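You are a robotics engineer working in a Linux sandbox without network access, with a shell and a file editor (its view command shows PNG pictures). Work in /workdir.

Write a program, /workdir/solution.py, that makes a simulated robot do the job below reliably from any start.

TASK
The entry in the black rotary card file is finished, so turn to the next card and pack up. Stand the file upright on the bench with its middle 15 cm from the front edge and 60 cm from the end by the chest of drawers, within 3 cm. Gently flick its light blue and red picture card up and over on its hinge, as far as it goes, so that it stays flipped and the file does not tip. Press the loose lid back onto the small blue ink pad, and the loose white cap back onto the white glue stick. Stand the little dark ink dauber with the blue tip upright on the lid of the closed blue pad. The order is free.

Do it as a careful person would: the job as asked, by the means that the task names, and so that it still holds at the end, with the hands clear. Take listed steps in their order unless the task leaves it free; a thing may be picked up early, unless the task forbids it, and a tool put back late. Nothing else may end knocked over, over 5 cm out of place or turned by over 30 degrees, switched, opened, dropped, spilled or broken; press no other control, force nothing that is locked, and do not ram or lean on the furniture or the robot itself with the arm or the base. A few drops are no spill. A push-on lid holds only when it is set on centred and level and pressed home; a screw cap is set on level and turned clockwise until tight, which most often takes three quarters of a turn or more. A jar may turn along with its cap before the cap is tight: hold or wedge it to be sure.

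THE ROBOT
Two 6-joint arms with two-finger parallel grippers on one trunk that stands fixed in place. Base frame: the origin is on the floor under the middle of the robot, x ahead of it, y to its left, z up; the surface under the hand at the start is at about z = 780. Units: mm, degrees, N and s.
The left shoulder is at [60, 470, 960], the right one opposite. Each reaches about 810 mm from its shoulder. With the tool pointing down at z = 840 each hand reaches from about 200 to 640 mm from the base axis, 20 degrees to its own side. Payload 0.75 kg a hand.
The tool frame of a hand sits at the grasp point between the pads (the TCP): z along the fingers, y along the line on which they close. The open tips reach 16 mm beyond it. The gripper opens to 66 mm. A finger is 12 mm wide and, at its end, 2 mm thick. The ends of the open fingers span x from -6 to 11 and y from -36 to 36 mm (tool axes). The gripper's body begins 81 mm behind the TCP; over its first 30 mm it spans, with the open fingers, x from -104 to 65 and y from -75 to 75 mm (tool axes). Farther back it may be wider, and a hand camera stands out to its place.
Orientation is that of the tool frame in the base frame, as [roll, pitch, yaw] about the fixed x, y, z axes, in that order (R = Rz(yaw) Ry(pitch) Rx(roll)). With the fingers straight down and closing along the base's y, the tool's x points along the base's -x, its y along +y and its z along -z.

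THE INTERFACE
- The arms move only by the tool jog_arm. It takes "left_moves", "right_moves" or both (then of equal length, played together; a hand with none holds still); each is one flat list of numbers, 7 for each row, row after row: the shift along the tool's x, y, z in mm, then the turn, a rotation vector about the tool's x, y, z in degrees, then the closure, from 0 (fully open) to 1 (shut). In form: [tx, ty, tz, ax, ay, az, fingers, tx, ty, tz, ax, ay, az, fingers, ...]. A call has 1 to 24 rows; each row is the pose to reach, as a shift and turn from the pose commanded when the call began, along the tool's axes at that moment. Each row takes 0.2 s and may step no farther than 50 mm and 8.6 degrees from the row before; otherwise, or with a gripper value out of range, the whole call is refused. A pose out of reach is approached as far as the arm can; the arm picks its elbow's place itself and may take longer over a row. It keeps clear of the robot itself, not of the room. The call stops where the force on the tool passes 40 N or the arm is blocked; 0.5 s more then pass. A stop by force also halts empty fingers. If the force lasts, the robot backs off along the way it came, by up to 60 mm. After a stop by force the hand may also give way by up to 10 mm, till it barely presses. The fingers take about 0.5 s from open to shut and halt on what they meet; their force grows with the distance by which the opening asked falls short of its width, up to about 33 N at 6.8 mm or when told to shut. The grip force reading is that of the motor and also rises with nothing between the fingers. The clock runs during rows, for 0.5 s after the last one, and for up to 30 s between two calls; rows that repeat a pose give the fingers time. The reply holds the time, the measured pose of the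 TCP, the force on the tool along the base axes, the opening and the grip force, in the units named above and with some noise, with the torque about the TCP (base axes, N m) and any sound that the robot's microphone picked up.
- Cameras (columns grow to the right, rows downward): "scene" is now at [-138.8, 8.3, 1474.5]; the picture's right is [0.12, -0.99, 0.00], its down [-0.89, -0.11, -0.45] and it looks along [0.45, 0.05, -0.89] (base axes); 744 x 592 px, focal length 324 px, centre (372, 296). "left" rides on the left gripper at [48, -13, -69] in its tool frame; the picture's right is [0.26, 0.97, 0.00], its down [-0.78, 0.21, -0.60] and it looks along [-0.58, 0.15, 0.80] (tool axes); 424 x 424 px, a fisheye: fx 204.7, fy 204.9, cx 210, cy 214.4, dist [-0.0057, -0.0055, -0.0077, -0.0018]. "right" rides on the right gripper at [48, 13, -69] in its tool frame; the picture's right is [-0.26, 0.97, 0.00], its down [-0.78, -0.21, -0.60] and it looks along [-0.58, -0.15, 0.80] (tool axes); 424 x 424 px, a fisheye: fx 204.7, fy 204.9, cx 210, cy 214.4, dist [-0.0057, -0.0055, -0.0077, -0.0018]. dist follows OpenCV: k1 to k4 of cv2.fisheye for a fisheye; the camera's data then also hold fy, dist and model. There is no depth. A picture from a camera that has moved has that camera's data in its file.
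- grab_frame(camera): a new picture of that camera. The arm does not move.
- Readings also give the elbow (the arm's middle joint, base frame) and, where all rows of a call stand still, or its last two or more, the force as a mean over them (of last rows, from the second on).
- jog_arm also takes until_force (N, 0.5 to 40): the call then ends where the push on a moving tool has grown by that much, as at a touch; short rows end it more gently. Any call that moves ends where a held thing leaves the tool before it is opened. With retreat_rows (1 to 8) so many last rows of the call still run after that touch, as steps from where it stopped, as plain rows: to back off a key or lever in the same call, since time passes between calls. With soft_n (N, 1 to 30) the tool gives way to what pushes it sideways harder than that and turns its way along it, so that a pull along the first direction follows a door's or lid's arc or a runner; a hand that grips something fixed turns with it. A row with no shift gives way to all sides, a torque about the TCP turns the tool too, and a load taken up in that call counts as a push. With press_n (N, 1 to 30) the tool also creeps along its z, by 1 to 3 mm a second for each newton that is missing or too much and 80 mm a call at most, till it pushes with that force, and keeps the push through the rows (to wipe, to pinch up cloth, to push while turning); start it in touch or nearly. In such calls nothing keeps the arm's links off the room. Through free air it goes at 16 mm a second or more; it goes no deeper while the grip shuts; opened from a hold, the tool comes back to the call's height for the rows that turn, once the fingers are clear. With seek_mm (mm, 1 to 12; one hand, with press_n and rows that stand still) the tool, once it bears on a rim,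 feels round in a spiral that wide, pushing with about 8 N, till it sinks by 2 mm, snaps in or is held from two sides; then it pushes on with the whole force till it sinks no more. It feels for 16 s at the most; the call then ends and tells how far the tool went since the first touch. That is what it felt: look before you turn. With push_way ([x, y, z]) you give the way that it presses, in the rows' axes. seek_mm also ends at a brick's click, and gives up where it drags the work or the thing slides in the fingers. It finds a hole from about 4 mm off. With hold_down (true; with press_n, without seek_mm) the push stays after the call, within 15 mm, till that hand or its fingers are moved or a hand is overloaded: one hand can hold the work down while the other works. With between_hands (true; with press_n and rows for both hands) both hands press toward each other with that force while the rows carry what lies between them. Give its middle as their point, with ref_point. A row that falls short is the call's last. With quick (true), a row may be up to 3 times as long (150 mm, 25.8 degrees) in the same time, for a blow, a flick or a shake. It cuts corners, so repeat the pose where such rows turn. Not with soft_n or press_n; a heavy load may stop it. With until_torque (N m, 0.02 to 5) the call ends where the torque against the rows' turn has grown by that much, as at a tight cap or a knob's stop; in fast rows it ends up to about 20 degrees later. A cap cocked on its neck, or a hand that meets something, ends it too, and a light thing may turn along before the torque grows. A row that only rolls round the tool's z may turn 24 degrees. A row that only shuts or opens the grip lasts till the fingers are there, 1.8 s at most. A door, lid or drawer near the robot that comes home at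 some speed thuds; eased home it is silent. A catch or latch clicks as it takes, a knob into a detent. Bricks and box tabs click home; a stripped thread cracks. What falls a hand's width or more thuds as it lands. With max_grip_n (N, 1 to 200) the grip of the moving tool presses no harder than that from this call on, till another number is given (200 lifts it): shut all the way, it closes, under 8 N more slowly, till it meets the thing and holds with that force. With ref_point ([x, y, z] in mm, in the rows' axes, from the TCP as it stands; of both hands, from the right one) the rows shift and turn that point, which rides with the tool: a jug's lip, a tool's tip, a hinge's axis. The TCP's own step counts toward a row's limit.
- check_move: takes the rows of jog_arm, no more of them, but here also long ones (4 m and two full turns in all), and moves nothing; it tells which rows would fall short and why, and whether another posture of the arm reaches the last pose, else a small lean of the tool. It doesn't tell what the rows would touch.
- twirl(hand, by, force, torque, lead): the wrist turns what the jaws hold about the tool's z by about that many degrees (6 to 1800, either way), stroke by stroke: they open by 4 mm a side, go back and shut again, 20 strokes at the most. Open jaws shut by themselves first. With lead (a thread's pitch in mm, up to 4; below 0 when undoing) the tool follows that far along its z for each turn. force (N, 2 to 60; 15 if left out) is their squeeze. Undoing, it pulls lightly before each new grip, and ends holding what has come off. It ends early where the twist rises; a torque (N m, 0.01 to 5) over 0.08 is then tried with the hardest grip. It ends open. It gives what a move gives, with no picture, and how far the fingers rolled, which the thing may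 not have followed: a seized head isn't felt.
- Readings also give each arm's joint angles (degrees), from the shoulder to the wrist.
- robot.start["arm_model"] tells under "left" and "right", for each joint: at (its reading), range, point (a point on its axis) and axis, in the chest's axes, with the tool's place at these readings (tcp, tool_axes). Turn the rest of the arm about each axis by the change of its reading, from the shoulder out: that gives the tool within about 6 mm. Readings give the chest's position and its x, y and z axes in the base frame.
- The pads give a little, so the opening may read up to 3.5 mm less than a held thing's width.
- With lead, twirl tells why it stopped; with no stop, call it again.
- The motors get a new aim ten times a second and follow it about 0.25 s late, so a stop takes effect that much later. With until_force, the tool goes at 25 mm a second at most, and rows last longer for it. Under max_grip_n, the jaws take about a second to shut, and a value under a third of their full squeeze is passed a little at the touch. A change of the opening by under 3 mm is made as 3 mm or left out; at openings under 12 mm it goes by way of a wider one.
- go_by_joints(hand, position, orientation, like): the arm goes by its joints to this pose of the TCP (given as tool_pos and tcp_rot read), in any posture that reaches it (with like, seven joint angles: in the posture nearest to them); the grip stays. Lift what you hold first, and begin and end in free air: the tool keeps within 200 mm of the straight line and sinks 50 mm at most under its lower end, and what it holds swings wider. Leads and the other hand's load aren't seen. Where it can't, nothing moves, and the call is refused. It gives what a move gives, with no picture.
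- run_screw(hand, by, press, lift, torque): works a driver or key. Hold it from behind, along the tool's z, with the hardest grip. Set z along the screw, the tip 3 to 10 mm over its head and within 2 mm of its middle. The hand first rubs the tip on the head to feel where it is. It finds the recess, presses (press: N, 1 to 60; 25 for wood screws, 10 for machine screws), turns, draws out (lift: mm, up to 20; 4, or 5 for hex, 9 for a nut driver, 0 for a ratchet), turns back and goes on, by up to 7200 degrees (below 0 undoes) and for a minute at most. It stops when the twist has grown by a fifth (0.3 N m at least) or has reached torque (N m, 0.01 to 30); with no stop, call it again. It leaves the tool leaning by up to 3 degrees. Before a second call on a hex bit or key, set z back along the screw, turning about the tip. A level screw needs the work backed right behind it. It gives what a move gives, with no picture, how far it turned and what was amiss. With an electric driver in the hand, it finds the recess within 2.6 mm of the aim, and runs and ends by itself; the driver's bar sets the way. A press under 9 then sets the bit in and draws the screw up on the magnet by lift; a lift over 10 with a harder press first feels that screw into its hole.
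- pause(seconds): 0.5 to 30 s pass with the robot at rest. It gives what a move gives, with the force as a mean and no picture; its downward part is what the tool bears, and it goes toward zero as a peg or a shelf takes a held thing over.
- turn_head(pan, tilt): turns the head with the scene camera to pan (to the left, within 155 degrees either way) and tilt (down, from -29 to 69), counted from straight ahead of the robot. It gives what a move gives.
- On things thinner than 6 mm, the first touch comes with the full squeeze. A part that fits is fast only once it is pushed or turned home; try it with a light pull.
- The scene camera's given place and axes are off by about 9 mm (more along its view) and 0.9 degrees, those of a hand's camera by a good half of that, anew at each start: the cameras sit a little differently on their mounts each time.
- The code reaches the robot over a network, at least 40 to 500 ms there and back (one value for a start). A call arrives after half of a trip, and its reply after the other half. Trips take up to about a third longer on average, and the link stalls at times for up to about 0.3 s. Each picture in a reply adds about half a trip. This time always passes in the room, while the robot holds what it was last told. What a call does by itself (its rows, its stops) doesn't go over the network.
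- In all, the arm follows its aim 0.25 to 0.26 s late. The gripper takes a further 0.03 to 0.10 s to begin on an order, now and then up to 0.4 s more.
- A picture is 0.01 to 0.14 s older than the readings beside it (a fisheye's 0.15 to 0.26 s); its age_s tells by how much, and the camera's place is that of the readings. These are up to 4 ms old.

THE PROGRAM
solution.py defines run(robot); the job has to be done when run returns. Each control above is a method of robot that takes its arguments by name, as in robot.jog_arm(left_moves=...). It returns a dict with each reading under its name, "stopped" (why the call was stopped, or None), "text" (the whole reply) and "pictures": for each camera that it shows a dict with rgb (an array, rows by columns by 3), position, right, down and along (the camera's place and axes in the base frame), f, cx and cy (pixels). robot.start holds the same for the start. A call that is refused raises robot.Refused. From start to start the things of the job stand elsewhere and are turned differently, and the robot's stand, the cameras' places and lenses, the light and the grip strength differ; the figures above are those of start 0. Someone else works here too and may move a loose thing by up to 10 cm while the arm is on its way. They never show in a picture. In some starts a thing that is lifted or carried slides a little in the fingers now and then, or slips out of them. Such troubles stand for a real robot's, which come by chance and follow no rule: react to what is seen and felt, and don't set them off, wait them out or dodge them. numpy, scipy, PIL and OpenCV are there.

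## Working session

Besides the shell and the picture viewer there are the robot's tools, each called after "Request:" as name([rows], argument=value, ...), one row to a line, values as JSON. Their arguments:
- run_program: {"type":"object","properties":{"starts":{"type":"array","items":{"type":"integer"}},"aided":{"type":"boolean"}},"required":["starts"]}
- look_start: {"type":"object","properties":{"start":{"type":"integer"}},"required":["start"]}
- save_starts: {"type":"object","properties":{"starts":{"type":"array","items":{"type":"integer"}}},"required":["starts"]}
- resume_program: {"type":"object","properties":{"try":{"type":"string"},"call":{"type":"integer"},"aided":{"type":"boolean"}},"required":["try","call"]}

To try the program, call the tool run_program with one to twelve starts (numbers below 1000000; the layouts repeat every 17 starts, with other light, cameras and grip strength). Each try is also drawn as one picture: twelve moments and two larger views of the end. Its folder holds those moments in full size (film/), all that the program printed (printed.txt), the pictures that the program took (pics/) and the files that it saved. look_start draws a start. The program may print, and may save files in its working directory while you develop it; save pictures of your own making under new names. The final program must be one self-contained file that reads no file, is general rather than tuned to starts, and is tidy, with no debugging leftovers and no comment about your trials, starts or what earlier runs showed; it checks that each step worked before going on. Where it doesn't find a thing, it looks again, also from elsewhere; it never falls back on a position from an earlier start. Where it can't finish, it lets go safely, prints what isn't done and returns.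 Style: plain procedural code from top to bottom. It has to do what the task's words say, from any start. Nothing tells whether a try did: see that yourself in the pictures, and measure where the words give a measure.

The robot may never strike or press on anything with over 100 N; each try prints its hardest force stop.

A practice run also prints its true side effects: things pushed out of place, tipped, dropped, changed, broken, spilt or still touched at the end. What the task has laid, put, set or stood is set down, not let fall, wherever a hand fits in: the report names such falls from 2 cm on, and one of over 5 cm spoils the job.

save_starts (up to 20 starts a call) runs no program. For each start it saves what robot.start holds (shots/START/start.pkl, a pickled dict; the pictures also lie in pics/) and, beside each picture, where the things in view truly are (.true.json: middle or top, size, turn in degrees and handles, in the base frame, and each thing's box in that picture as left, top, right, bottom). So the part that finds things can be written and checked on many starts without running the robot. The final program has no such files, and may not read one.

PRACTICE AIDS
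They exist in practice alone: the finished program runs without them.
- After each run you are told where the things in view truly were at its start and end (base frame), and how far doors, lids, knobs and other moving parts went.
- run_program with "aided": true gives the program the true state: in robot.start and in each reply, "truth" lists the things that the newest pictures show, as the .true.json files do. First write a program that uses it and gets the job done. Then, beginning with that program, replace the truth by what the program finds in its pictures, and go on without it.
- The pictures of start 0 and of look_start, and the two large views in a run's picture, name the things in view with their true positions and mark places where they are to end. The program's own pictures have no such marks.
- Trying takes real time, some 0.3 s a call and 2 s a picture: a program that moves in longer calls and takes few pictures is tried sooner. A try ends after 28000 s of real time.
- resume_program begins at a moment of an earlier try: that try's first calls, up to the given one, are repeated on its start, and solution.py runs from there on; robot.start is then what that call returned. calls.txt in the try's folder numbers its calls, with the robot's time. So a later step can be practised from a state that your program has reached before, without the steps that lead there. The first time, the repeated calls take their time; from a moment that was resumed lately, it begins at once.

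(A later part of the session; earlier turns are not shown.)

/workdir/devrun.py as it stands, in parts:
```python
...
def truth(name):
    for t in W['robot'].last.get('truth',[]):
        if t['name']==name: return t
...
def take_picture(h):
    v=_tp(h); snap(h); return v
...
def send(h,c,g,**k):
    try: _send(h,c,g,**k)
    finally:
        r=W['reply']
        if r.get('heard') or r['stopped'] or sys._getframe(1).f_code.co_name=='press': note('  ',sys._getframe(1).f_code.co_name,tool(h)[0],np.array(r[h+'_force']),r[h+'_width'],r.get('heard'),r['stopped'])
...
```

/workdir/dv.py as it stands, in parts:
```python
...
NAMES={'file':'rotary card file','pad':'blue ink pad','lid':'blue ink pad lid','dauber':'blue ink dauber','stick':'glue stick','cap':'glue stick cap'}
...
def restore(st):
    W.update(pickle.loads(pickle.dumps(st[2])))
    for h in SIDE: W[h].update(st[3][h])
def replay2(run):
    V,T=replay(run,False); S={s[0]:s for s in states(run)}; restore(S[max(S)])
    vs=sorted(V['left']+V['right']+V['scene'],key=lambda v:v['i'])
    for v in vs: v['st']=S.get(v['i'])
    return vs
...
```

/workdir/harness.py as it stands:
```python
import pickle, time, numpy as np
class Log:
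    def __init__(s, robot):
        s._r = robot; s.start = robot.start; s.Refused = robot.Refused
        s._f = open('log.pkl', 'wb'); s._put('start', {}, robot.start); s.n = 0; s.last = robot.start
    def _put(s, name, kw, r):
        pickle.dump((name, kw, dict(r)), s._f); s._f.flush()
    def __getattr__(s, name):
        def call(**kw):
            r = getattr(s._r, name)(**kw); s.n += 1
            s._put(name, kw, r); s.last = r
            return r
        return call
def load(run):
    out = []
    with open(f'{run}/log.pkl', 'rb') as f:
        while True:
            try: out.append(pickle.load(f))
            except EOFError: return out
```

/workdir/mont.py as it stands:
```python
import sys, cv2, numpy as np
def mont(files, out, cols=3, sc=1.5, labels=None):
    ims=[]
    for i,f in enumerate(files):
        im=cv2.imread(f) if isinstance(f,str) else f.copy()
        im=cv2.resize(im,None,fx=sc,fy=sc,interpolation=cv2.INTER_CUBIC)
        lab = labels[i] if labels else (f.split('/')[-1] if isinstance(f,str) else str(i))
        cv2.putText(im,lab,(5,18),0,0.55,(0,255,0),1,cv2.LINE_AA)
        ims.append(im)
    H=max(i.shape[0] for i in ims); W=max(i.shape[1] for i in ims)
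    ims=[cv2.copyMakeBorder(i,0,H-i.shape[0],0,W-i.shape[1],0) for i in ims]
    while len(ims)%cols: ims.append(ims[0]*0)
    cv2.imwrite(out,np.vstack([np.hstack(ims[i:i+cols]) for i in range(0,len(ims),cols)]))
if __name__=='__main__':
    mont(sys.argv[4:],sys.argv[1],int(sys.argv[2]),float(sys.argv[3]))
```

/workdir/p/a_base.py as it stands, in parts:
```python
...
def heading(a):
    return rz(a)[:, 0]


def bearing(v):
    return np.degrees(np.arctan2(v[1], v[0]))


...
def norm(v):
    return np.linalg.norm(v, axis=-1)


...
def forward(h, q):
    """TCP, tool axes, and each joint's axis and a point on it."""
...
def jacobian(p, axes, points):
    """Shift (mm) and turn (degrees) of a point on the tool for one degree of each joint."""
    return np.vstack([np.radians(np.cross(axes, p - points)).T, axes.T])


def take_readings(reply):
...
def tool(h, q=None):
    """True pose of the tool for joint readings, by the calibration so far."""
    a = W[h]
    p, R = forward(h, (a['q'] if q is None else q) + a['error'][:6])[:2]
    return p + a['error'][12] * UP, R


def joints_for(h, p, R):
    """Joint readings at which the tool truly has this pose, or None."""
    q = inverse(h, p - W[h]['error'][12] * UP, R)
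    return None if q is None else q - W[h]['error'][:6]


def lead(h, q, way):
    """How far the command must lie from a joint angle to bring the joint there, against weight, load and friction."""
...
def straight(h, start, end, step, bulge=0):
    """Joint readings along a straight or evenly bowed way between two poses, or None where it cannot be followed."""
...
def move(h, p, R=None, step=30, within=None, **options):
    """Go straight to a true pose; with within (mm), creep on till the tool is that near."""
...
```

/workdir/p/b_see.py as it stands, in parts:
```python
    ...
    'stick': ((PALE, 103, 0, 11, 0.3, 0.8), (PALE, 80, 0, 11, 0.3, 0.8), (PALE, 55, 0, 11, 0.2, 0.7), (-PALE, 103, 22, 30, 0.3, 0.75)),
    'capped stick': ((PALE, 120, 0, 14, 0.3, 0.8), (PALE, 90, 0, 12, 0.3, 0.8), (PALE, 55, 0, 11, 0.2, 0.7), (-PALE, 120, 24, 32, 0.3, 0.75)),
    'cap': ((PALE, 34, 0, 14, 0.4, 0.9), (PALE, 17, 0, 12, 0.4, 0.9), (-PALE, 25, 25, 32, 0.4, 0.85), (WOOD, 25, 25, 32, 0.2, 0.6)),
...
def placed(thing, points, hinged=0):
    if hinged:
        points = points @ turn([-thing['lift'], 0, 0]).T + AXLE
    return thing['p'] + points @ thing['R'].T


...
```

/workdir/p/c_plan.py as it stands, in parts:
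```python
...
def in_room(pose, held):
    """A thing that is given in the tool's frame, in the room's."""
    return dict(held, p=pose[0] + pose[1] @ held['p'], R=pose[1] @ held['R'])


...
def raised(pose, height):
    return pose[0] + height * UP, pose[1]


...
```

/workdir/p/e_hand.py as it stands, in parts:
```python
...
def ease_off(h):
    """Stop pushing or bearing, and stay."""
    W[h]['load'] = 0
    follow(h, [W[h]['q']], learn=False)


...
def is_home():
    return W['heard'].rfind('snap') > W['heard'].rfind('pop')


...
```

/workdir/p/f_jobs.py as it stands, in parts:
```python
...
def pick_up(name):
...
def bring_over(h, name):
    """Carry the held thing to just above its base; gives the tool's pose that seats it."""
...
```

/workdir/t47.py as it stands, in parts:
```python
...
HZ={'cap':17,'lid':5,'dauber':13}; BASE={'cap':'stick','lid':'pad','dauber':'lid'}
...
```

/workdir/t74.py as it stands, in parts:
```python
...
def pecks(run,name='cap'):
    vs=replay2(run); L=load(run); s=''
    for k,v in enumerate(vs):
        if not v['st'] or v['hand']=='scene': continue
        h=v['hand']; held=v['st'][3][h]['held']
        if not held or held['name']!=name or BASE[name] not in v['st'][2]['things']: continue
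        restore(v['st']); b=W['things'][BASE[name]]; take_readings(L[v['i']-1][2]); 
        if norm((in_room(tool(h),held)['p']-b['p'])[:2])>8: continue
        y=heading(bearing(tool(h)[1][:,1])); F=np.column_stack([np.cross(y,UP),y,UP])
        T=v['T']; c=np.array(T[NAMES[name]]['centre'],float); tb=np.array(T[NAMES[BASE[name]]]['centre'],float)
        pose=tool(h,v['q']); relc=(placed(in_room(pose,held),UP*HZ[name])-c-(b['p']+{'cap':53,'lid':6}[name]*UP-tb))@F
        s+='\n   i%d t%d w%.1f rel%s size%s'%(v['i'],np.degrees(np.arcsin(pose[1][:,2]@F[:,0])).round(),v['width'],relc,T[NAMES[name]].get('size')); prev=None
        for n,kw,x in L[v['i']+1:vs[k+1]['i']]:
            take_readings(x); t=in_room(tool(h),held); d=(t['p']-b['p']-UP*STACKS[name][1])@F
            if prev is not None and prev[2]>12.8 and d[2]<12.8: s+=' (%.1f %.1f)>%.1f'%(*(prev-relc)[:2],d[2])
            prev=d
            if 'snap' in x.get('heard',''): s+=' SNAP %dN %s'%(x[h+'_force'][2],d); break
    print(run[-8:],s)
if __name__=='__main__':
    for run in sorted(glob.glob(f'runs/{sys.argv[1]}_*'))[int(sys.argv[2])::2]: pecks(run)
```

```bash
cd /workdir; cat > t75.py <<'E'
from t47 import *
import dv
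for D in (dv.SOLIDS,dv.SHAPES,dv.PAINT): D['capped']=D['capped stick']
def pecks(run,name='cap'):
    vs=replay2(run); L=load(run); s=''
    for k,v in enumerate(vs[:-1]):
        if not v['st'] or v['hand']=='scene': continue
        h=v['hand']; held=v['st'][3][h]['held']
        if not held or held.get('name',held['kind'])!=name or BASE[name] not in v['st'][2]['things']: continue
        restore(v['st']); b=W['things'][BASE[name]]; take_readings(L[v['i']-1][2]); 
        if norm((in_room(tool(h),held)['p']-b['p'])[:2])>8: continue
        y=heading(bearing(tool(h)[1][:,1])); F=np.column_stack([np.cross(y,UP),y,UP])
        T=v['T']; c=np.array(T[NAMES[name]]['centre'],float); tb=np.array(T[NAMES[BASE[name]]]['centre'],float)
        pose=tool(h,v['q']); relc=(placed(in_room(pose,held),UP*HZ[name])-c-(b['p']+{'cap':53,'lid':6}[name]*UP-tb))@F
        s+='\n   t%d/%s'%(np.degrees(np.arcsin(pose[1][:,2]@F[:,0])).round(),T[NAMES[name]]['tilt']); n0=0
        for n,kw,x in L[v['i']+1:vs[k+1]['i']]:
            take_readings(x); t=in_room(tool(h),held); d=(t['p']-b['p']-UP*STACKS[name][1])@F-relc
            rows=len(kw.get(h+'_moves',[]))//7
            if d[2]<16 and d[2]>-9:
                if n0==0 or n0%4==0 : s+=' (%.1f %.1f)'%tuple(d[:2])
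                n0+=1; s+=' %s%.1f'%('' if rows<4 else 'm',d[2])
            if 'snap' in x.get('heard',''): s+=' SNAP'; break
    print(run[-8:],s)
for run in sorted(glob.glob(f'runs/{sys.argv[1]}_*')): pecks(run)
E
(python t75.py 011 > a.txt & python t75.py 010 > b.txt; wait); cat a.txt b.txt | cut -c1-150
```

```text
_start50 
   t24/0 (-2.0 -0.3) m12.3 m10.8 m10.8
   t23/1 (-2.7 -0.5) m12.8 m11.5 m11.2
   t24/1 (-2.9 -0.1) m13.0 m11.3 m11.2
   t24/0 (-1.2 -1.1) m12.0 m10.9 m1.6 1.4 (-3.0 0.1) 0.2 SNAP
_start51 
   t12/1 (-2.5 1.2) m13.4 m11.2 m11.0
   t12/1 (-2.3 0.8) m13.5 m11.2 m3.1 2.0 (-3.1 0.3) 0.4 SNAP
_start52 
   t21/2 (-3.6 -0.3) m14.5 m11.9 m11.2
   t22/2 (-2.3 -0.3) m13.7 m12.1 m11.6
   t22/2 (-2.4 1.4) m13.7 m11.7 m11.2
   t24/0 (-0.6 -0.0) m13.2 m8.6 m2.3 2.2 (-2.0 0.0) 0.7 SNAP
_start53 
   t12/0 (0.0 0.3) m12.3 m7.9 m2.0 1.8 (-0.3 -0.2) 1.4 SNAP
_start54 
   t0/0 (0.3 0.4) m12.6 m6.7 m2.1 1.9 (0.3 0.1) 1.7 0.6 SNAP
_start55 
   t12/0 (-1.4 -0.9) m13.6 m8.2 m2.3 2.0 (-1.0 -0.6) 1.9 0.8 SNAP
_start56 
   t12/0 (-0.8 -1.4) m12.0 m7.3 m1.3 1.1 (-0.6 -0.6) -0.2 SNAP
_start57 
   t0/0 (-3.1 0.3) m12.7 m11.1 m10.7
   t0/1 (-1.9 0.9) m13.2 m11.4 m11.1
   t0/1 (-2.4 1.2) m13.3 m11.4 m11.3
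   t0/0 (-1.5 1.1) m11.7 m10.5 m10.0
   t0/1 (-0.4 0.6) m11.4 m7.3 m2.0 1.5 (-0.8 0.4) 0.5 SNAP
_start58 
   t12/0 (-2.5 0.5) m11.7 m10.8 m9.5
   t9/2 (-1.5 0.3) m14.1 m11.3 m10.9
   t9/2 (-2.4 0.5) m13.6 m10.4 m2.4 1.5 (-2.8 0.6) 0.4 SNAP
_start59 
   t0/0 (-0.4 -0.8) m12.2 m4.4 m1.7 0.4 (-1.7 -0.0) 0.1 -0.8 SNAP
_start60 
   t24/0 (-4.6 1.0) m12.6 m10.4
   t24/0 (-1.3 0.7) m13.1 m10.9
   t24/0 (-1.6 1.4) m14.1 m11.0
   t24/0 (-3.8 1.4) m10.8 m10.3
   t24/0 (-1.4 1.6) m10.6 m10.2 m10.1
   t25/2 (-3.2 1.1) m11.4 m10.1 m9.9
   t24/0
   t24/0 (-0.3 -0.1) m10.1 m10.2
   t24/2 (-2.9 0.2) m6.5 m2.5 1.6 0.4 (-6.0 1.0) 0.0 -0.3 -1.3 SNAP
_start61 
   t0/1 (1.3 -0.7) m13.1 m11.0 m2.8 2.4 (-1.2 0.0) 1.5 -0.6 SNAP
_start29 
   t24/0
   t24/1 (-2.9 -0.6) m12.6 m11.8 m3.4 1.5 (-2.1 -0.4) 0.1 SNAP
_start30 
   t12/0
   t12/0 (-3.5 -0.1) m12.6 m11.3
   t12/0
   t12/0 (-2.1 -0.1) m12.8 m10.9 m1.5 1.4 (-1.3 -0.2) 0.2 SNAP
_start31 
   t12/0
   t12/0 (-0.7 -0.2) m11.8 m7.1 m2.3 1.8 (0.2 0.7) 0.8 SNAP
_start33 
   t24/0
   t24/0 (-2.7 -0.2) m12.9 m11.7 m11.3
   t24/1
   t24/0 (-1.2 -0.3) m12.5 m12.0 m2.6 2.3 (-1.0 0.3) 1.1 SNAP
_start34 
   t12/0
   t12/0 (-1.6 -0.8) m12.0 m4.9 m2.2 1.2 (-3.0 0.5) -0.3 -0.7 SNAP
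_start35 
   t24/0
   t24/1 (-0.5 0.6) m12.6 m7.6 m2.0 1.8 (-1.4 0.2) 0.6 SNAP
_start36 
   t12/0
   t12/0 (-1.3 0.6) m10.6 m5.6 m1.9 1.4 (-1.0 0.1) 0.4 SNAP
_start37 
   t0/0
   t0/0 (-0.5 0.4) m13.6 m8.6 m2.6 2.3 (-1.1 0.2) 1.1 SNAP
_start38 
   t12/0
   t12/0 (0.0 -0.5) m13.9 m5.7 m1.9 0.7 SNAP
_start39 
   t12/0
   t12/0 (-2.6 0.7) m11.4 m10.8 m10.4
   t12/0
   t12/0 (-0.0 0.5) m11.7 m6.5 m1.5 1.4 (-0.7 0.3) 1.3 0.4 SNAP
_start40 
   t0/0
   t0/0 (-1.1 -0.1) m10.6 m4.4 m1.2 1.0 (-0.2 -0.9) -0.1 SNAP
_start49 
   t0/0
   t0/1 (-0.1 0.4) m12.5 m7.5 m1.6 1.5 (0.7 -0.0) 0.4 SNAP
```

```bash
cd /workdir; sed -n '99,103p' runs/014_start135/calls.txt | cut -c1-100; cat > exp.py <<'E'
exec(open('/workdir/devrun.py').read())
import json
def resume(robot,run,call):
    S=[]
    with open(f'/workdir/runs/{run}/state.pkl','rb') as f:
        while True:
            try: S.append(pickle.load(f))
            except EOFError: break
    st=next(s for s in S if s[0]==call)
    W.update(robot=Log(robot),heard='',tried=[],failed=[],pressed=set(),reply=robot.start); W.update(st[2])
    for h in SIDE: W[h]=st[3][h]; W[h]['matches']=[]
    h=next(h for h in SIDE if W[h]['held']); take_picture(h); return h
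def offs(h):
    y=heading(bearing(tool(h)[1][:,1])); F=np.column_stack([np.cross(y,UP),y,UP])
    return (in_room(tool(h),W[h]['held'])['p']-W['things']['stick']['p']-88.5*UP)@F,F
def press2(h,pose,top):
    a, trim = W[h], np.zeros(6); s=''
    for force in np.arange(4, top, 2.5):
        q = joints_for(h, np.r_[pose[0][:2], tool(h)[0][2]], pose[1])
        p, _, axes, points = forward(h, q)
        way = np.linalg.solve(jacobian(p, axes, points), [0, 0, -1, 0, 0, 0])
        trim += 0.5 * (q - a['q']); a['load'] = -force
        send(h, [q + trim + lead(h, q, np.clip(way / 0.02, -1, 1))] * 2, [a['grip']] * 2)
        s+=' %.1f'%offs(h)[0][2]
        if offs(h)[0][2]<8.5: break
    s+=str(offs(h)[0]); ease_off(h); return s
def run(robot):
    P=json.load(open('/workdir/exp.json')); h=resume(robot,P['run'],P['call'])
    for x,y,top in P['tests']:
        end=bring_over(h,'cap'); d,F=offs(h)
        c,s=truth('glue stick cap'),truth('glue stick')
        rel=d-(np.array(c['centre'])-17*UP-s['centre']-35.5*UP)@F
        aim=end[0]+F@[x,y,0],end[1]
        move(h,*raised(aim,20.5),step=8,within=0.8); d0=offs(h)[0]
        move(h,*raised(aim,0),step=4,learn=False); d1=offs(h)[0]
        t=press2(h,aim,top) if top and d1[2]>8.5 else ''
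        print(x,y,'rel',rel,c['tilt'],s['centre'][:2],'from',d0[:2],'to',d1,t,W['heard'])
        if is_home(): break
        move(h,*raised(aim,31),step=8)
E
echo "exec(open('/workdir/exp.py').read())" > solution.py
echo '{"run":"014_start135","call":101,"tests":[[0,0,0],[1,0,0],[-1,0,0],[2,0,0],[-2,0,0],[3,0,0],[0.5,1,0],[0.5,-1,0],[0.5,2,0],[0.5,-2,0],[0.5,0,0],[1.5,0,0],[-0.5,0,0],[-3,0,13],[4,0,13],[-2,0,13],[3,0,13],[0.5,2,13],[-1.5,0,13],[2.3,0,13]]}' > exp.json
```

```text
99 237.9 s grab_frame
100 240.2 s jog_arm
101 240.3 s grab_frame
102 242.4 s jog_arm
103 243.9 s jog_arm
```

Request:
resume_program(try="014_start135", call=101, aided=true)

```text
start 135: the program crashed; ended at 470 s after 142 calls; force stops 0; side effects: glue stick/cap is still touched; picture: runs/015_start135/film.png
truly, at the start (base frame, mm): rotary card file middle [500.0, -54.0, 817.0], turned 171.0 degrees; bench front strip top [410.0, 280.0, 780.0], turned -90.0 degrees; front art card middle [502.0, -37.0, 846.0], turned to 0.0 degrees (shut 0.0, open -138.0); blue ink pad middle [577.0, 196.0, 786.0], turned 136.0 degrees; glue stick middle [604.0, -299.0, 833.0], turned 117.0 degrees; blue ink dauber middle [490.0, 316.0, 793.0], turned 38.0 degrees; blue ink pad lid middle [450.0, 220.0, 785.0], turned -90.0 degrees; glue stick cap middle [430.0, -170.0, 797.0], turned -90.0 degrees; back art card middle [494.0, -90.0, 851.0], turned to -0.0 degrees (shut 0.0, open 138.0); card file knob middle [498.0, -65.0, 824.0], turned to -0.0 degrees (shut 0.0, open 360.0); wet wipes pack middle [717.0, -162.0, 788.0], turned -84.0 degrees
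truly, at the end (base frame, mm): rotary card file middle [432.0, 57.0, 817.0], turned 165.0 degrees; bench front strip top [410.0, 280.0, 780.0], turned -90.0 degrees; front art card middle [423.0, 22.0, 852.0], turned to -138.0 degrees (shut 0.0, open -138.0); blue ink pad middle [577.0, 196.0, 786.0], turned 136.0 degrees; glue stick middle [607.0, -300.0, 833.0], turned 119.0 degrees; blue ink dauber middle [490.0, 316.0, 793.0], turned 38.0 degrees; blue ink pad lid middle [450.0, 220.0, 785.0], turned -90.0 degrees; glue stick cap middle [602.0, -269.0, 935.0], turned -58.0 degrees; wet wipes pack middle [717.0, -162.0, 788.0], turned -84.0 degrees; manila tag middle [725.0, -365.0, 780.0], turned -94.0 degrees; kraft card middle [720.0, -485.0, 780.0], turned -87.0 degrees; stained wipe middle [836.0, -178.0, 780.0], its own corners [[799.0, -118.0, 780.0], [797.0, -221.0, 780.0], [857.0, -228.0, 780.0], [873.0, -134.0, 780.0]], 100% lying open; blank postcard middle [850.0, -375.0, 780.0], turned -2.0 degrees; white paper sheet middle [809.0, -70.0, 781.0], its own corners [[741.0, 26.0, 782.0], [761.0, -157.0, 780.0], [879.0, -174.0, 780.0], [855.0, 25.0, 782.0]], 100% lying open; blue roll-off sheet middle [836.0, -69.0, 782.0], its own corners [[721.0, 6.0, 783.0], [754.0, -178.0, 780.0], [822.0, -196.0, 781.0], [918.0, 10.0, 782.0]], 100% lying open; acrylic stamp block middle [885.0, -173.0, 786.0], turned -85.0 degrees
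truly, parts that move: front art card turns from 0 (shut) to -138 (open) degrees: 0 at the start, -138 to 0 on the way, -138 at the end; back art card turns from 0 (shut) to 138 (open) degrees: -0 at the start, -0 to -0 on the way, -0 at the end; card file knob turns from 0 (shut) to 360 (open) degrees: -0 at the start, -3.3 to -0 on the way, -3.3 at the end; water mister pump slides from 0 (shut) to 6 (open) mm: -0 at the start, -0 to -0 on the way, -0 at the end
0 0 rel [1.3 0.1 0.1] 0 [604.0, -299.0] from [-0.3 -0.5] to [ 5.2  1.  11.1]  
1 0 rel [1.7 0.6 0.1] 0 [604.0, -299.0] from [ 1.2 -0. ] to [ 5.6  0.9 11.6]  
-1 0 rel [ 0.8 -0.5  0.1] 1 [604.0, -300.0] from [-0.7 -0.6] to [ 4.6  1.5 11.1]  
2 0 rel [ 1.3  0.3 -0.1] 0 [604.0, -300.0] from [2.6 0.1] to [3.1 0.4 2.3]  
-2 0 rel [ 1.1 -0.5 -0.3] 1 [604.0, -300.0] from [-2.3  0.2] to [ 3.2  0.9 11.2]  
3 0 rel [ 0.3 -0.  -0.4] 0 [604.0, -300.0] from [2.7 0.3] to [ 7.1  0.5 11. ]  
0.5 1 rel [ 2.  -0.3 -0.3] 1 [605.0, -300.0] from [0.3 1. ] to [ 4.5  0.4 10.7]  
0.5 -1 rel [ 2.  -0.8  0. ] 0 [605.0, -300.0] from [1.2 0. ] to [ 4.9 -0.4 11.2]  
0.5 2 rel [ 1.9 -0.   0.2] 1 [605.0, -300.0] from [0.7 2.2] to [2.3 0.7 1.8]  
0.5 -2 rel [ 2.5  0.  -0.5] 1 [605.0, -300.0] from [-0.2 -1. ] to [ 5.3 -0.8 11.6]  
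0.5 0 rel [1.5 0.8 0.4] 1 [605.0, -300.0] from [0.2 0.2] to [ 5.4  0.4 10.7]  
1.5 0 rel [ 1.6 -0.2 -0.1] 0 [605.0, -300.0] from [1.6 0.7] to [5.3 0.5 9.3]  
-0.5 0 rel [ 1.1  0.1 -0.4] 3 [605.0, -300.0] from [0.4 0.1] to [ 0.7 -0.   1.9]  
-3 0 rel [ 1.3 -0.3 -0.5] 4 [605.0, -300.0] from [-3.2  0.4] to [ 3.   0.4 16.5]  3.6[-14.1  -1.6   3.6] 
Traceback (most recent call last):
  File "<string>", line 30, in run
  File "/workdir/p/f_jobs.py", line 180, in bring_over
    travel(h, raised(tool_for(seated(name, yaw), a['held']), depth + 14), step=20)
    ~~~~~~^^^^^^^^^^^^^^^^^^^^^^^^^^^^^^^^^^^^^^^^^^^^^^^^^^^^^^^^^^^^^^^^^^^^^^^^
  File "/workdir/p/c_plan.py", line 128, in travel
    raise Trouble('no clear way for the %s hand to %s' % (h, np.round(pose[0])))
<run_path>.Trouble: no clear way for the right hand to [ 606. -301.  936.]
```

```bash
cd /workdir; python - <<'E'
s=open('exp.py').read()
s=s[:s.index('def run(')]+'''
def tru(h,tag):
    take_picture(h); d,F=offs(h); c,s=truth('glue stick cap'),truth('glue stick')
    print(tag,d,'cap-stick',(np.array(c['centre'])-s['centre'])@F-[0,0,52.5],'tilts',c['tilt'],s['tilt'],s['centre'],np.array(W['reply'][h+'_force'])@F,W['heard'])
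def run(robot):
    P=json.load(open('/workdir/exp.json')); h=resume(robot,P['run'],P['call']); exec(open('/workdir/exp2.py').read(),dict(globals(),h=h,P=P))
'''
open('exp.py','w').write(s)
E
cat > exp2.py <<'E'
for x,y in ((-1,0),(3,0),(1,-2)):
    end=bring_over(h,'cap'); d,F=offs(h); aim=end[0]+F@[x,y,0],end[1]
    move(h,*raised(aim,20.5),step=8,within=0.8); tru(h,'above')
    move(h,*raised(aim,13),step=4,learn=False); tru(h,'13')
    move(h,*raised(aim,7),step=4,learn=False); tru(h,'7')
    move(h,*raised(aim,0),step=4,learn=False); tru(h,'0')
    move(h,*raised(aim,31),step=8)
end=bring_over(h,'cap'); d,F=offs(h); aim=end[0]+F@[-0.5,-1,0],end[1]
move(h,*raised(aim,20.5),step=8,within=0.8); move(h,*raised(aim,13),step=4,learn=False); tru(h,'13')
r=W['robot'].jog_arm(**{h+'_moves':[0,0,0,0,0,0,1]*4},press_n=14,seek_mm=4,push_way=(-UP@W[h]['command'][1]).tolist()); take_readings(r)
print(r['text'][:700]); tru(h,'seek')
E
```

```text
(no output)
```

Request:
resume_program(try="014_start135", call=101, aided=true)

```text
start 135: the program ran to its end; ended at 312 s after 53 calls; force stops 0; side effects: glue stick/cap is still touched; picture: runs/016_start135/film.png
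truly, at the start (base frame, mm): rotary card file middle [500.0, -54.0, 817.0], turned 171.0 degrees; bench front strip top [410.0, 280.0, 780.0], turned -90.0 degrees; front art card middle [502.0, -37.0, 846.0], turned to 0.0 degrees (shut 0.0, open -138.0); blue ink pad middle [577.0, 196.0, 786.0], turned 136.0 degrees; glue stick middle [604.0, -299.0, 833.0], turned 117.0 degrees; blue ink dauber middle [490.0, 316.0, 793.0], turned 38.0 degrees; blue ink pad lid middle [450.0, 220.0, 785.0], turned -90.0 degrees; glue stick cap middle [430.0, -170.0, 797.0], turned -90.0 degrees; back art card middle [494.0, -90.0, 851.0], turned to -0.0 degrees (shut 0.0, open 138.0); card file knob middle [498.0, -65.0, 824.0], turned to -0.0 degrees (shut 0.0, open 360.0); wet wipes pack middle [717.0, -162.0, 788.0], turned -84.0 degrees
truly, at the end (base frame, mm): rotary card file middle [432.0, 57.0, 817.0], turned 165.0 degrees; bench front strip top [410.0, 280.0, 780.0], turned -90.0 degrees; front art card middle [423.0, 22.0, 852.0], turned to -138.0 degrees (shut 0.0, open -138.0); blue ink pad middle [577.0, 196.0, 786.0], turned 136.0 degrees; glue stick middle [610.0, -296.0, 833.0], turned 119.0 degrees; blue ink dauber middle [490.0, 316.0, 793.0], turned 38.0 degrees; blue ink pad lid middle [450.0, 220.0, 785.0], turned -90.0 degrees; glue stick cap middle [612.0, -295.0, 886.0], turned -70.0 degrees; manila tag middle [725.0, -365.0, 780.0], turned -94.0 degrees; wet wipes pack middle [717.0, -162.0, 788.0], turned -84.0 degrees; kraft card middle [720.0, -485.0, 780.0], turned -87.0 degrees; blank postcard middle [850.0, -375.0, 780.0], turned -2.0 degrees; stained wipe middle [836.0, -178.0, 780.0], its own corners [[799.0, -118.0, 780.0], [797.0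, -221.0, 780.0], [857.0, -228.0, 780.0], [873.0, -134.0, 780.0]], 100% lying open; acrylic stamp block middle [885.0, -173.0, 786.0], turned -85.0 degrees; white paper sheet middle [809.0, -70.0, 781.0], its own corners [[741.0, 26.0, 782.0], [761.0, -157.0, 780.0], [879.0, -174.0, 780.0], [855.0, 25.0, 782.0]], 100% lying open; blank postcard middle [845.0, -485.0, 780.0], turned 3.0 degrees
truly, parts that move: front art card turns from 0 (shut) to -138 (open) degrees: 0 at the start, -138 to 0 on the way, -138 at the end; back art card turns from 0 (shut) to 138 (open) degrees: -0 at the start, -0 to -0 on the way, -0 at the end; card file knob turns from 0 (shut) to 360 (open) degrees: -0 at the start, -0 to -0 on the way, -0 at the end
above [-0.6 -0.3 19.8] cap-stick [-2.4 -1.4 19.5] tilts 0 0 [604.0, -299.0, 833.0] [16.6 -0.3  1.7] 
13 [-0.3 -0.5 13.4] cap-stick [-2.4 -1.4 13.5] tilts 0 0 [604.0, -299.0, 833.0] [6.6 0.3 1.8] 
7 [ 2.   0.3 11.1] cap-stick [-1.   0.3 11.5] tilts 1 1 [605.0, -299.0, 833.0] [12.9 -0.1  6.9] 
0 [ 4.2  1.  11. ] cap-stick [ 0.   0.  11.5] tilts 2 2 [606.0, -298.0, 833.0] [7.3 1.6 7. ] 
above [ 3.7 -0.3 21. ] cap-stick [ 1.9 -0.5 20.5] tilts 0 0 [604.0, -299.0, 833.0] [6.6 0.3 2.6] 
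13 [ 3.2 -0.9 12.6] cap-stick [ 1.9 -0.5 12.5] tilts 0 0 [604.0, -299.0, 833.0] [ 0.8 -0.9 -0.4] 
7 [ 5.7  0.3 11.3] cap-stick [ 2.9 -0.8 11.5] tilts 1 1 [605.0, -298.0, 833.0] [16.4  0.4  8.6] 
0 [7.3 0.4 9.9] cap-stick [ 3.2  0.2 10.5] tilts 5 0 [605.0, -299.0, 833.0] [10.3  0.9  6.7] 
above [ 0.9 -2.7 19.9] cap-stick [-1.7 -2.6 19.5] tilts 1 0 [605.0, -299.0, 833.0] [-2.  -1.  -4.7] 
13 [ 2.  -1.9 14.9] cap-stick [-0.5 -1.9 14.5] tilts 1 0 [605.0, -299.0, 833.0] [-0.7  0.5 -0.3] 
7 [ 4.7 -0.2 11.7] cap-stick [ 0.7 -1.2 11.5] tilts 1 1 [606.0, -298.0, 833.0] [15.   1.9  6.8] 
0 [ 6.2 -1.1 11. ] cap-stick [ 2.6 -1.7 11.5] tilts 1 0 [605.0, -299.0, 833.0] [-2.2  0.2  6.3] 
13 [-0.2 -1.7 12.4] cap-stick [-1.5 -1.7 12.5] tilts 3 0 [605.0, -299.0, 833.0] [12.2 -0.2  3.3] 
clock: 312.1
left_tool_pos: [294.7, 447.2, 1082.6]
left_tcp_rot: [-178.4, -1.1, -179.1]
left_force: [0.2, -0.8, 0.5]
left_mean force: [-0.16, 0.09, 0.02]
left_moment: [-0.02, -0.01, 0.01]
left_width: 66.0
left_grip_force: 0.1
left_joint angles: [4.1, -22.6, 0.0, 108.3, 1.7, 95.2, 5.1]
left_elbow: [-0.0, 474.1, 1260.1]
right_tool_pos: [607.6, -297.4, 902.4]
right_tcp_rot: [180.0, 34.1, -165.2]
right_force: [-0.1, 0.1, 0.2]
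right_mean force: [3.48, 1.64, 11.22]
right_moment: [0.02, -0.03, 0.03]
right_width: 30.7
right_grip_force: 29.9
right_joint angles: [18.1, 27.7, 0.0, 88.0, -3.7, 30.3, 5.9]
right_elbow: [242.9, -409.8, 1198.1]
right joints allow a turn about the tool's z of: [170.0, -180.0
seek [10.8  2.  -0.3] cap-stick [2.2 0.4 0.5] tilts 2 2 [610.0, -296.0, 833.0] [-0.1  0.1  0.2] snap
```

```bash
cd /workdir; grep -n "plan_stack" runs/014_start135/dbg.txt | head -1 | cut -c1-100; sed -i "s/h=next(h for h in SIDE if W\[h\]\['held'\]); take_picture(h); return h/[take_picture(h) for h in SIDE]; return next((h for h in SIDE if W[h]['held']),None)/" exp.py
cat > exp2.py <<'E'
STACKS['cap']=('stick',88.5,17.5,6)
h=pick_up('cap'); print(W[h]['width'],W[h]['held']['p'])
def shove(h,pose,force):
    a=W[h]; path=straight(h,tool(h),pose,6); p, _, axes, points = forward(h, path[-1])
    way = np.clip(np.linalg.solve(jacobian(p, axes, points), [0, 0, -1, 0, 0, 0])/0.02,-1,1)
    C=[q+lead(h,q,way) for q in path]
    for f in (0.33,0.67,1,1):
        a['load']=-force*f; C.append(path[-1]+lead(h,path[-1],way))
    a['load']=0; send(h,C,[a['grip']]*len(C))
for x,y,f in ((-1,0,0),(3.5,0,0),(1,-2,0),(3.7,0,6),(-1.3,0,6),(1.2,2.4,6),(3.7,0,12),(1.2,-2.4,12),(-1.3,0,12),(3,0,12),(-0.5,0,12)):
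    end=bring_over(h,'cap'); d,F=offs(h); aim=end[0]+F@[x,y,0],end[1]
    move(h,*raised(aim,20.5),step=8,within=0.8); tru(h,'above %s'%((x,y,f),))
    if f: shove(h,raised(aim,10),f); tru(h,'   shove'); ease_off(h)
    else: move(h,*raised(aim,0),step=4,learn=False); tru(h,'   0')
    if is_home(): break
    move(h,*raised(aim,31),step=8)
E
python - <<'E'
import json,re
n=int(next(l for l in open('/workdir/runs/014_start135/dbg.txt') if 'plan_stack' in l).split()[0]); print(n)
json.dump(dict(run='014_start135',call=n),open('/workdir/exp.json','w'))
E
```

```text
8: 82 207.0 plan_stack (<cap [ 432.  -169.9  780.5] r[ 0.   0.  -1.7] L0.0 s0.97>) -> (1.76 right 0 
82
```

Request:
resume_program(try="014_start135", call=82, aided=true)

```text
start 135: the program crashed; ended at 361 s after 104 calls; force stops 0; side effects: glue stick/cap is still touched; picture: runs/017_start135/film.png
truly, at the start (base frame, mm): rotary card file middle [500.0, -54.0, 817.0], turned 171.0 degrees; bench front strip top [410.0, 280.0, 780.0], turned -90.0 degrees; front art card middle [502.0, -37.0, 846.0], turned to 0.0 degrees (shut 0.0, open -138.0); blue ink pad middle [577.0, 196.0, 786.0], turned 136.0 degrees; glue stick middle [604.0, -299.0, 833.0], turned 117.0 degrees; blue ink dauber middle [490.0, 316.0, 793.0], turned 38.0 degrees; blue ink pad lid middle [450.0, 220.0, 785.0], turned -90.0 degrees; glue stick cap middle [430.0, -170.0, 797.0], turned -90.0 degrees; back art card middle [494.0, -90.0, 851.0], turned to -0.0 degrees (shut 0.0, open 138.0); card file knob middle [498.0, -65.0, 824.0], turned to -0.0 degrees (shut 0.0, open 360.0); wet wipes pack middle [717.0, -162.0, 788.0], turned -84.0 degrees
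truly, at the end (base frame, mm): rotary card file middle [432.0, 57.0, 817.0], turned 165.0 degrees; bench front strip top [410.0, 280.0, 780.0], turned -90.0 degrees; front art card middle [423.0, 22.0, 852.0], turned to -138.0 degrees (shut 0.0, open -138.0); blue ink pad middle [577.0, 196.0, 786.0], turned 136.0 degrees; glue stick middle [610.0, -293.0, 833.0], turned 112.0 degrees; blue ink dauber middle [490.0, 316.0, 793.0], turned 38.0 degrees; blue ink pad lid middle [450.0, 220.0, 785.0], turned -90.0 degrees; glue stick cap middle [554.0, -306.0, 934.0], turned 157.0 degrees; manila tag middle [725.0, -365.0, 780.0], turned -94.0 degrees; wet wipes pack middle [717.0, -162.0, 788.0], turned -84.0 degrees; kraft card middle [720.0, -485.0, 780.0], turned -87.0 degrees; blank postcard middle [850.0, -375.0, 780.0], turned -2.0 degrees; stained wipe middle [836.0, -178.0, 780.0], its own corners [[799.0, -118.0, 780.0], [797.0, -221.0, 780.0], [857.0, -228.0, 780.0], [873.0, -134.0, 780.0]], 100% lying open; back art card middle [422.0, 21.0, 850.0], turned to -0.0 degrees (shut 0.0, open 138.0); blank postcard middle [845.0, -485.0, 780.0], turned 3.0 degrees; white paper sheet middle [809.0, -70.0, 781.0], its own corners [[741.0, 26.0, 782.0], [761.0, -157.0, 780.0], [879.0, -174.0, 780.0], [855.0, 25.0, 782.0]], 100% lying open
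truly, parts that move: front art card turns from 0 (shut) to -138 (open) degrees: 0 at the start, -138 to 0 on the way, -138 at the end; back art card turns from 0 (shut) to 138 (open) degrees: -0 at the start, -0 to -0 on the way, -0 at the end; card file knob turns from 0 (shut) to 360 (open) degrees: -0 at the start, -3.3 to -0 on the way, -3.3 at the end; water mister pump slides from 0 (shut) to 6 (open) mm: -0 at the start, -0 to -0 on the way, -0 at the end
29.9 [-0.9  0.  23.4]
above (-1, 0, 0) [-2.3 -1.4 20.8] cap-stick [-1.4 -1.4 20.5] tilts 0 0 [604.0, -299.0, 833.0] [-0.6  1.1 -2. ] 
   0 [-5.8  1.1  9.7] cap-stick [-5.   0.7  9.5] tilts 8 0 [605.0, -299.0, 833.0] [-10.2   7.4   7.6] 
above (3.5, 0, 0) [ 2.1 -0.8 21. ] cap-stick [ 2.1 -0.7 21.5] tilts 1 0 [604.0, -299.0, 833.0] [-2.   1.1  1.2] 
   0 [-1.7  0.3 10.8] cap-stick [ 0.7  0.7 11.5] tilts 1 1 [605.0, -298.0, 833.0] [-9.4  5.8  6.9] 
above (1, -2, 0) [-1.5 -2.8 21.9] cap-stick [-0.7 -3.5 22.5] tilts 0 0 [604.0, -299.0, 833.0] [-6.7  5.6  1.2] 
   0 [-3.8 -0.8 11.2] cap-stick [-1.4 -1.4 11.5] tilts 0 1 [605.0, -298.0, 833.0] [-8.2  6.6  8.6] 
above (3.7, 0, 6) [ 1.7 -1.7 20.8] cap-stick [ 3.5 -2.1 21.5] tilts 1 0 [605.0, -298.0, 833.0] [0.7 0.3 1. ] 
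   shove [ 5.  -0.7  8.9] cap-stick [ 4.9 -2.2  9.5] tilts 8 1 [604.0, -300.0, 833.0] [-0.5  0.1 12.7] 
above (-1.3, 0, 6) [-2.5 -1.1 20.3] cap-stick [-1.4 -1.4 21.5] tilts 5 0 [605.0, -299.0, 833.0] [ 2.  -0.8 -5.2] 
   shove [ 1.2 -0.6 -0. ] cap-stick [0.  0.  1.5] tilts 6 1 [604.0, -300.0, 833.0] [-6.3  2.   9.4] 
above (1.2, 2.4, 6) [-0.7  2.  21.1] cap-stick [-0.   2.8 22.5] tilts 4 0 [604.0, -299.0, 833.0] [11.2 -6.9 -2.1] 
   shove [-1.5  1.4 10.2] cap-stick [-0.7  2.1 11.5] tilts 4 0 [604.0, -299.0, 833.0] [-4.2  1.3 16.2] 
above (3.7, 0, 12) [ 2.  -1.4 21.6] cap-stick [ 2.8  0.  22.5] tilts 4 0 [604.0, -299.0, 833.0] [ 8.3 -5.1 -3.9] 
   shove [ 8.6  0.2 -1.6] cap-stick [7.8 0.6 1.5] tilts 19 4 [602.0, -302.0, 834.0] [-8.8  4.5 18.7] 
Traceback (most recent call last):
  File "<string>", line 32, in run
  File "<string>", line 11, in <module>
  File "/workdir/p/f_jobs.py", line 180, in bring_over
    travel(h, raised(tool_for(seated(name, yaw), a['held']), depth + 14), step=20)
    ~~~~~~^^^^^^^^^^^^^^^^^^^^^^^^^^^^^^^^^^^^^^^^^^^^^^^^^^^^^^^^^^^^^^^^^^^^^^^^
  File "/workdir/p/c_plan.py", line 128, in travel
    raise Trouble('no clear way for the %s hand to %s' % (h, np.round(pose[0])))
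<run_path>.Trouble: no clear way for the right hand to [ 609. -294.  921.]
```

```bash
cd /workdir; cat > exp2.py <<'E'
rng=np.random.default_rng(1); rec=[]
end=bring_over(h,'cap'); d,F=offs(h)
for k in range(60):
    x,y=rng.uniform(-1,1,2)*[2.4,1.8]+P['c']
    aim=end[0]+F@[x,y,0],end[1]
    move(h,*raised(aim,19.5),step=8); 
    move(h,*raised(aim,13.3),step=4); d0=offs(h)[0]
    move(h,*raised(aim,7.5),step=4,learn=False); d1=offs(h)[0]
    move(h,*raised(aim,19.5),step=8,learn=False)
    if k%3==2: take_picture(h)
    c,s=truth('glue stick cap'),truth('glue stick')
    rec.append((*d0,*d1,c['tilt'],*s['centre'][:2],s['yaw']))
np.save('pecks.npy',rec)
E
echo '{"run":"014_start135","call":101,"c":[1,0]}' > exp.json
cat > t76.py <<'E'
import numpy as np,cv2,sys
ims=[]
for r in sys.argv[1:]:
    A=np.load(f'runs/{r}/pecks.npy'); im=np.full((500,600,3),255,np.uint8)
    for g in range(-5,6): cv2.line(im,(300+g*55,0),(300+g*55,500),(0,0,0) if g==0 else (220,220,220)); cv2.line(im,(0,250+g*55),(600,250+g*55),(0,0,0) if g==0 else (220,220,220))
    for k,a in enumerate(A):
        u=(int(300+a[0]*55),int(250-a[1]*55)); v=(int(300+a[3]*55),int(250-a[4]*55)); c=(0,160,0) if a[5]<9.5 else (0,0,255)
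        cv2.circle(im,u,5,c,-1); cv2.line(im,u,v,tuple(int(x*0.3+178) for x in c)); cv2.putText(im,str(k),(u[0]+5,u[1]-4),0,0.35,c)
    ims.append(im); print(r,'pass',(A[:,5]<9.5).mean(),'z0',np.percentile(A[:,2],[0,50,100]).round(1),'blocked z',np.percentile(A[A[:,5]>9.5,5],[0,50,100]).round(1)); print(' '.join('%d:%d/%d,%d,%d'%(k,*a[6:]) for k,a in enumerate(A) if k==0 or (a[6:]!=A[k-1,6:]).any()))
cv2.imwrite('v/a.png',np.hstack(ims))
E
```

```text
(no output)
```

Request:
resume_program(try="014_start135", call=101, aided=true)

```text
start 135: the program ran to its end; ended at 666 s after 266 calls; force stops 0; side effects: glue stick/cap is still touched; picture: runs/018_start135/film.png
truly, at the start (base frame, mm): rotary card file middle [500.0, -54.0, 817.0], turned 171.0 degrees; bench front strip top [410.0, 280.0, 780.0], turned -90.0 degrees; front art card middle [502.0, -37.0, 846.0], turned to 0.0 degrees (shut 0.0, open -138.0); blue ink pad middle [577.0, 196.0, 786.0], turned 136.0 degrees; glue stick middle [604.0, -299.0, 833.0], turned 117.0 degrees; blue ink dauber middle [490.0, 316.0, 793.0], turned 38.0 degrees; blue ink pad lid middle [450.0, 220.0, 785.0], turned -90.0 degrees; glue stick cap middle [430.0, -170.0, 797.0], turned -90.0 degrees; back art card middle [494.0, -90.0, 851.0], turned to -0.0 degrees (shut 0.0, open 138.0); card file knob middle [498.0, -65.0, 824.0], turned to -0.0 degrees (shut 0.0, open 360.0); wet wipes pack middle [717.0, -162.0, 788.0], turned -84.0 degrees
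truly, at the end (base frame, mm): rotary card file middle [432.0, 57.0, 817.0], turned 165.0 degrees; bench front strip top [410.0, 280.0, 780.0], turned -90.0 degrees; front art card middle [423.0, 22.0, 852.0], turned to -138.0 degrees (shut 0.0, open -138.0); blue ink pad middle [577.0, 196.0, 786.0], turned 136.0 degrees; glue stick middle [607.0, -298.0, 833.0], turned 116.0 degrees; blue ink dauber middle [490.0, 316.0, 793.0], turned 38.0 degrees; blue ink pad lid middle [450.0, 220.0, 785.0], turned -90.0 degrees; glue stick cap middle [605.0, -300.0, 909.0], turned -73.0 degrees; manila tag middle [725.0, -365.0, 780.0], turned -94.0 degrees; wet wipes pack middle [717.0, -162.0, 788.0], turned -84.0 degrees; kraft card middle [720.0, -485.0, 780.0], turned -87.0 degrees; blank postcard middle [850.0, -375.0, 780.0], turned -2.0 degrees; stained wipe middle [836.0, -178.0, 780.0], its own corners [[799.0, -118.0, 780.0], [797.0, -221.0, 780.0], [857.0, -228.0, 780.0], [873.0, -134.0, 780.0]], 100% lying open; blank postcard middle [845.0, -485.0, 780.0], turned 3.0 degrees; acrylic stamp block middle [885.0, -173.0, 786.0], turned -85.0 degrees; white paper sheet middle [809.0, -70.0, 781.0], its own corners [[741.0, 26.0, 782.0], [761.0, -157.0, 780.0], [879.0, -174.0, 780.0], [855.0, 25.0, 782.0]], 100% lying open
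truly, parts that move: front art card turns from 0 (shut) to -138 (open) degrees: 0 at the start, -138 to 0 on the way, -138 at the end; back art card turns from 0 (shut) to 138 (open) degrees: -0 at the start, -0 to -0 on the way, -0 at the end; card file knob turns from 0 (shut) to 360 (open) degrees: -0 at the start, -0 to -0 on the way, -0 at the end
```

```bash
cd /workdir; python t76.py 018_start135
```

```text
018_start135 pass 0.1 z0 [11.3 13.2 17.4] blocked z [10.3 11.4 17. ]
0:0/604,-299,117 3:1/604,-299,117 4:0/604,-299,117 5:1/605,-299,117 6:0/605,-299,117 18:0/605,-298,117 19:0/605,-298,116 28:0/606,-298,116 33:1/606,-298,116 37:1/606,-299,116 38:1/606,-298,116 48:0/606,-298,116 50:0/607,-298,116 56:1/607,-298,116
```

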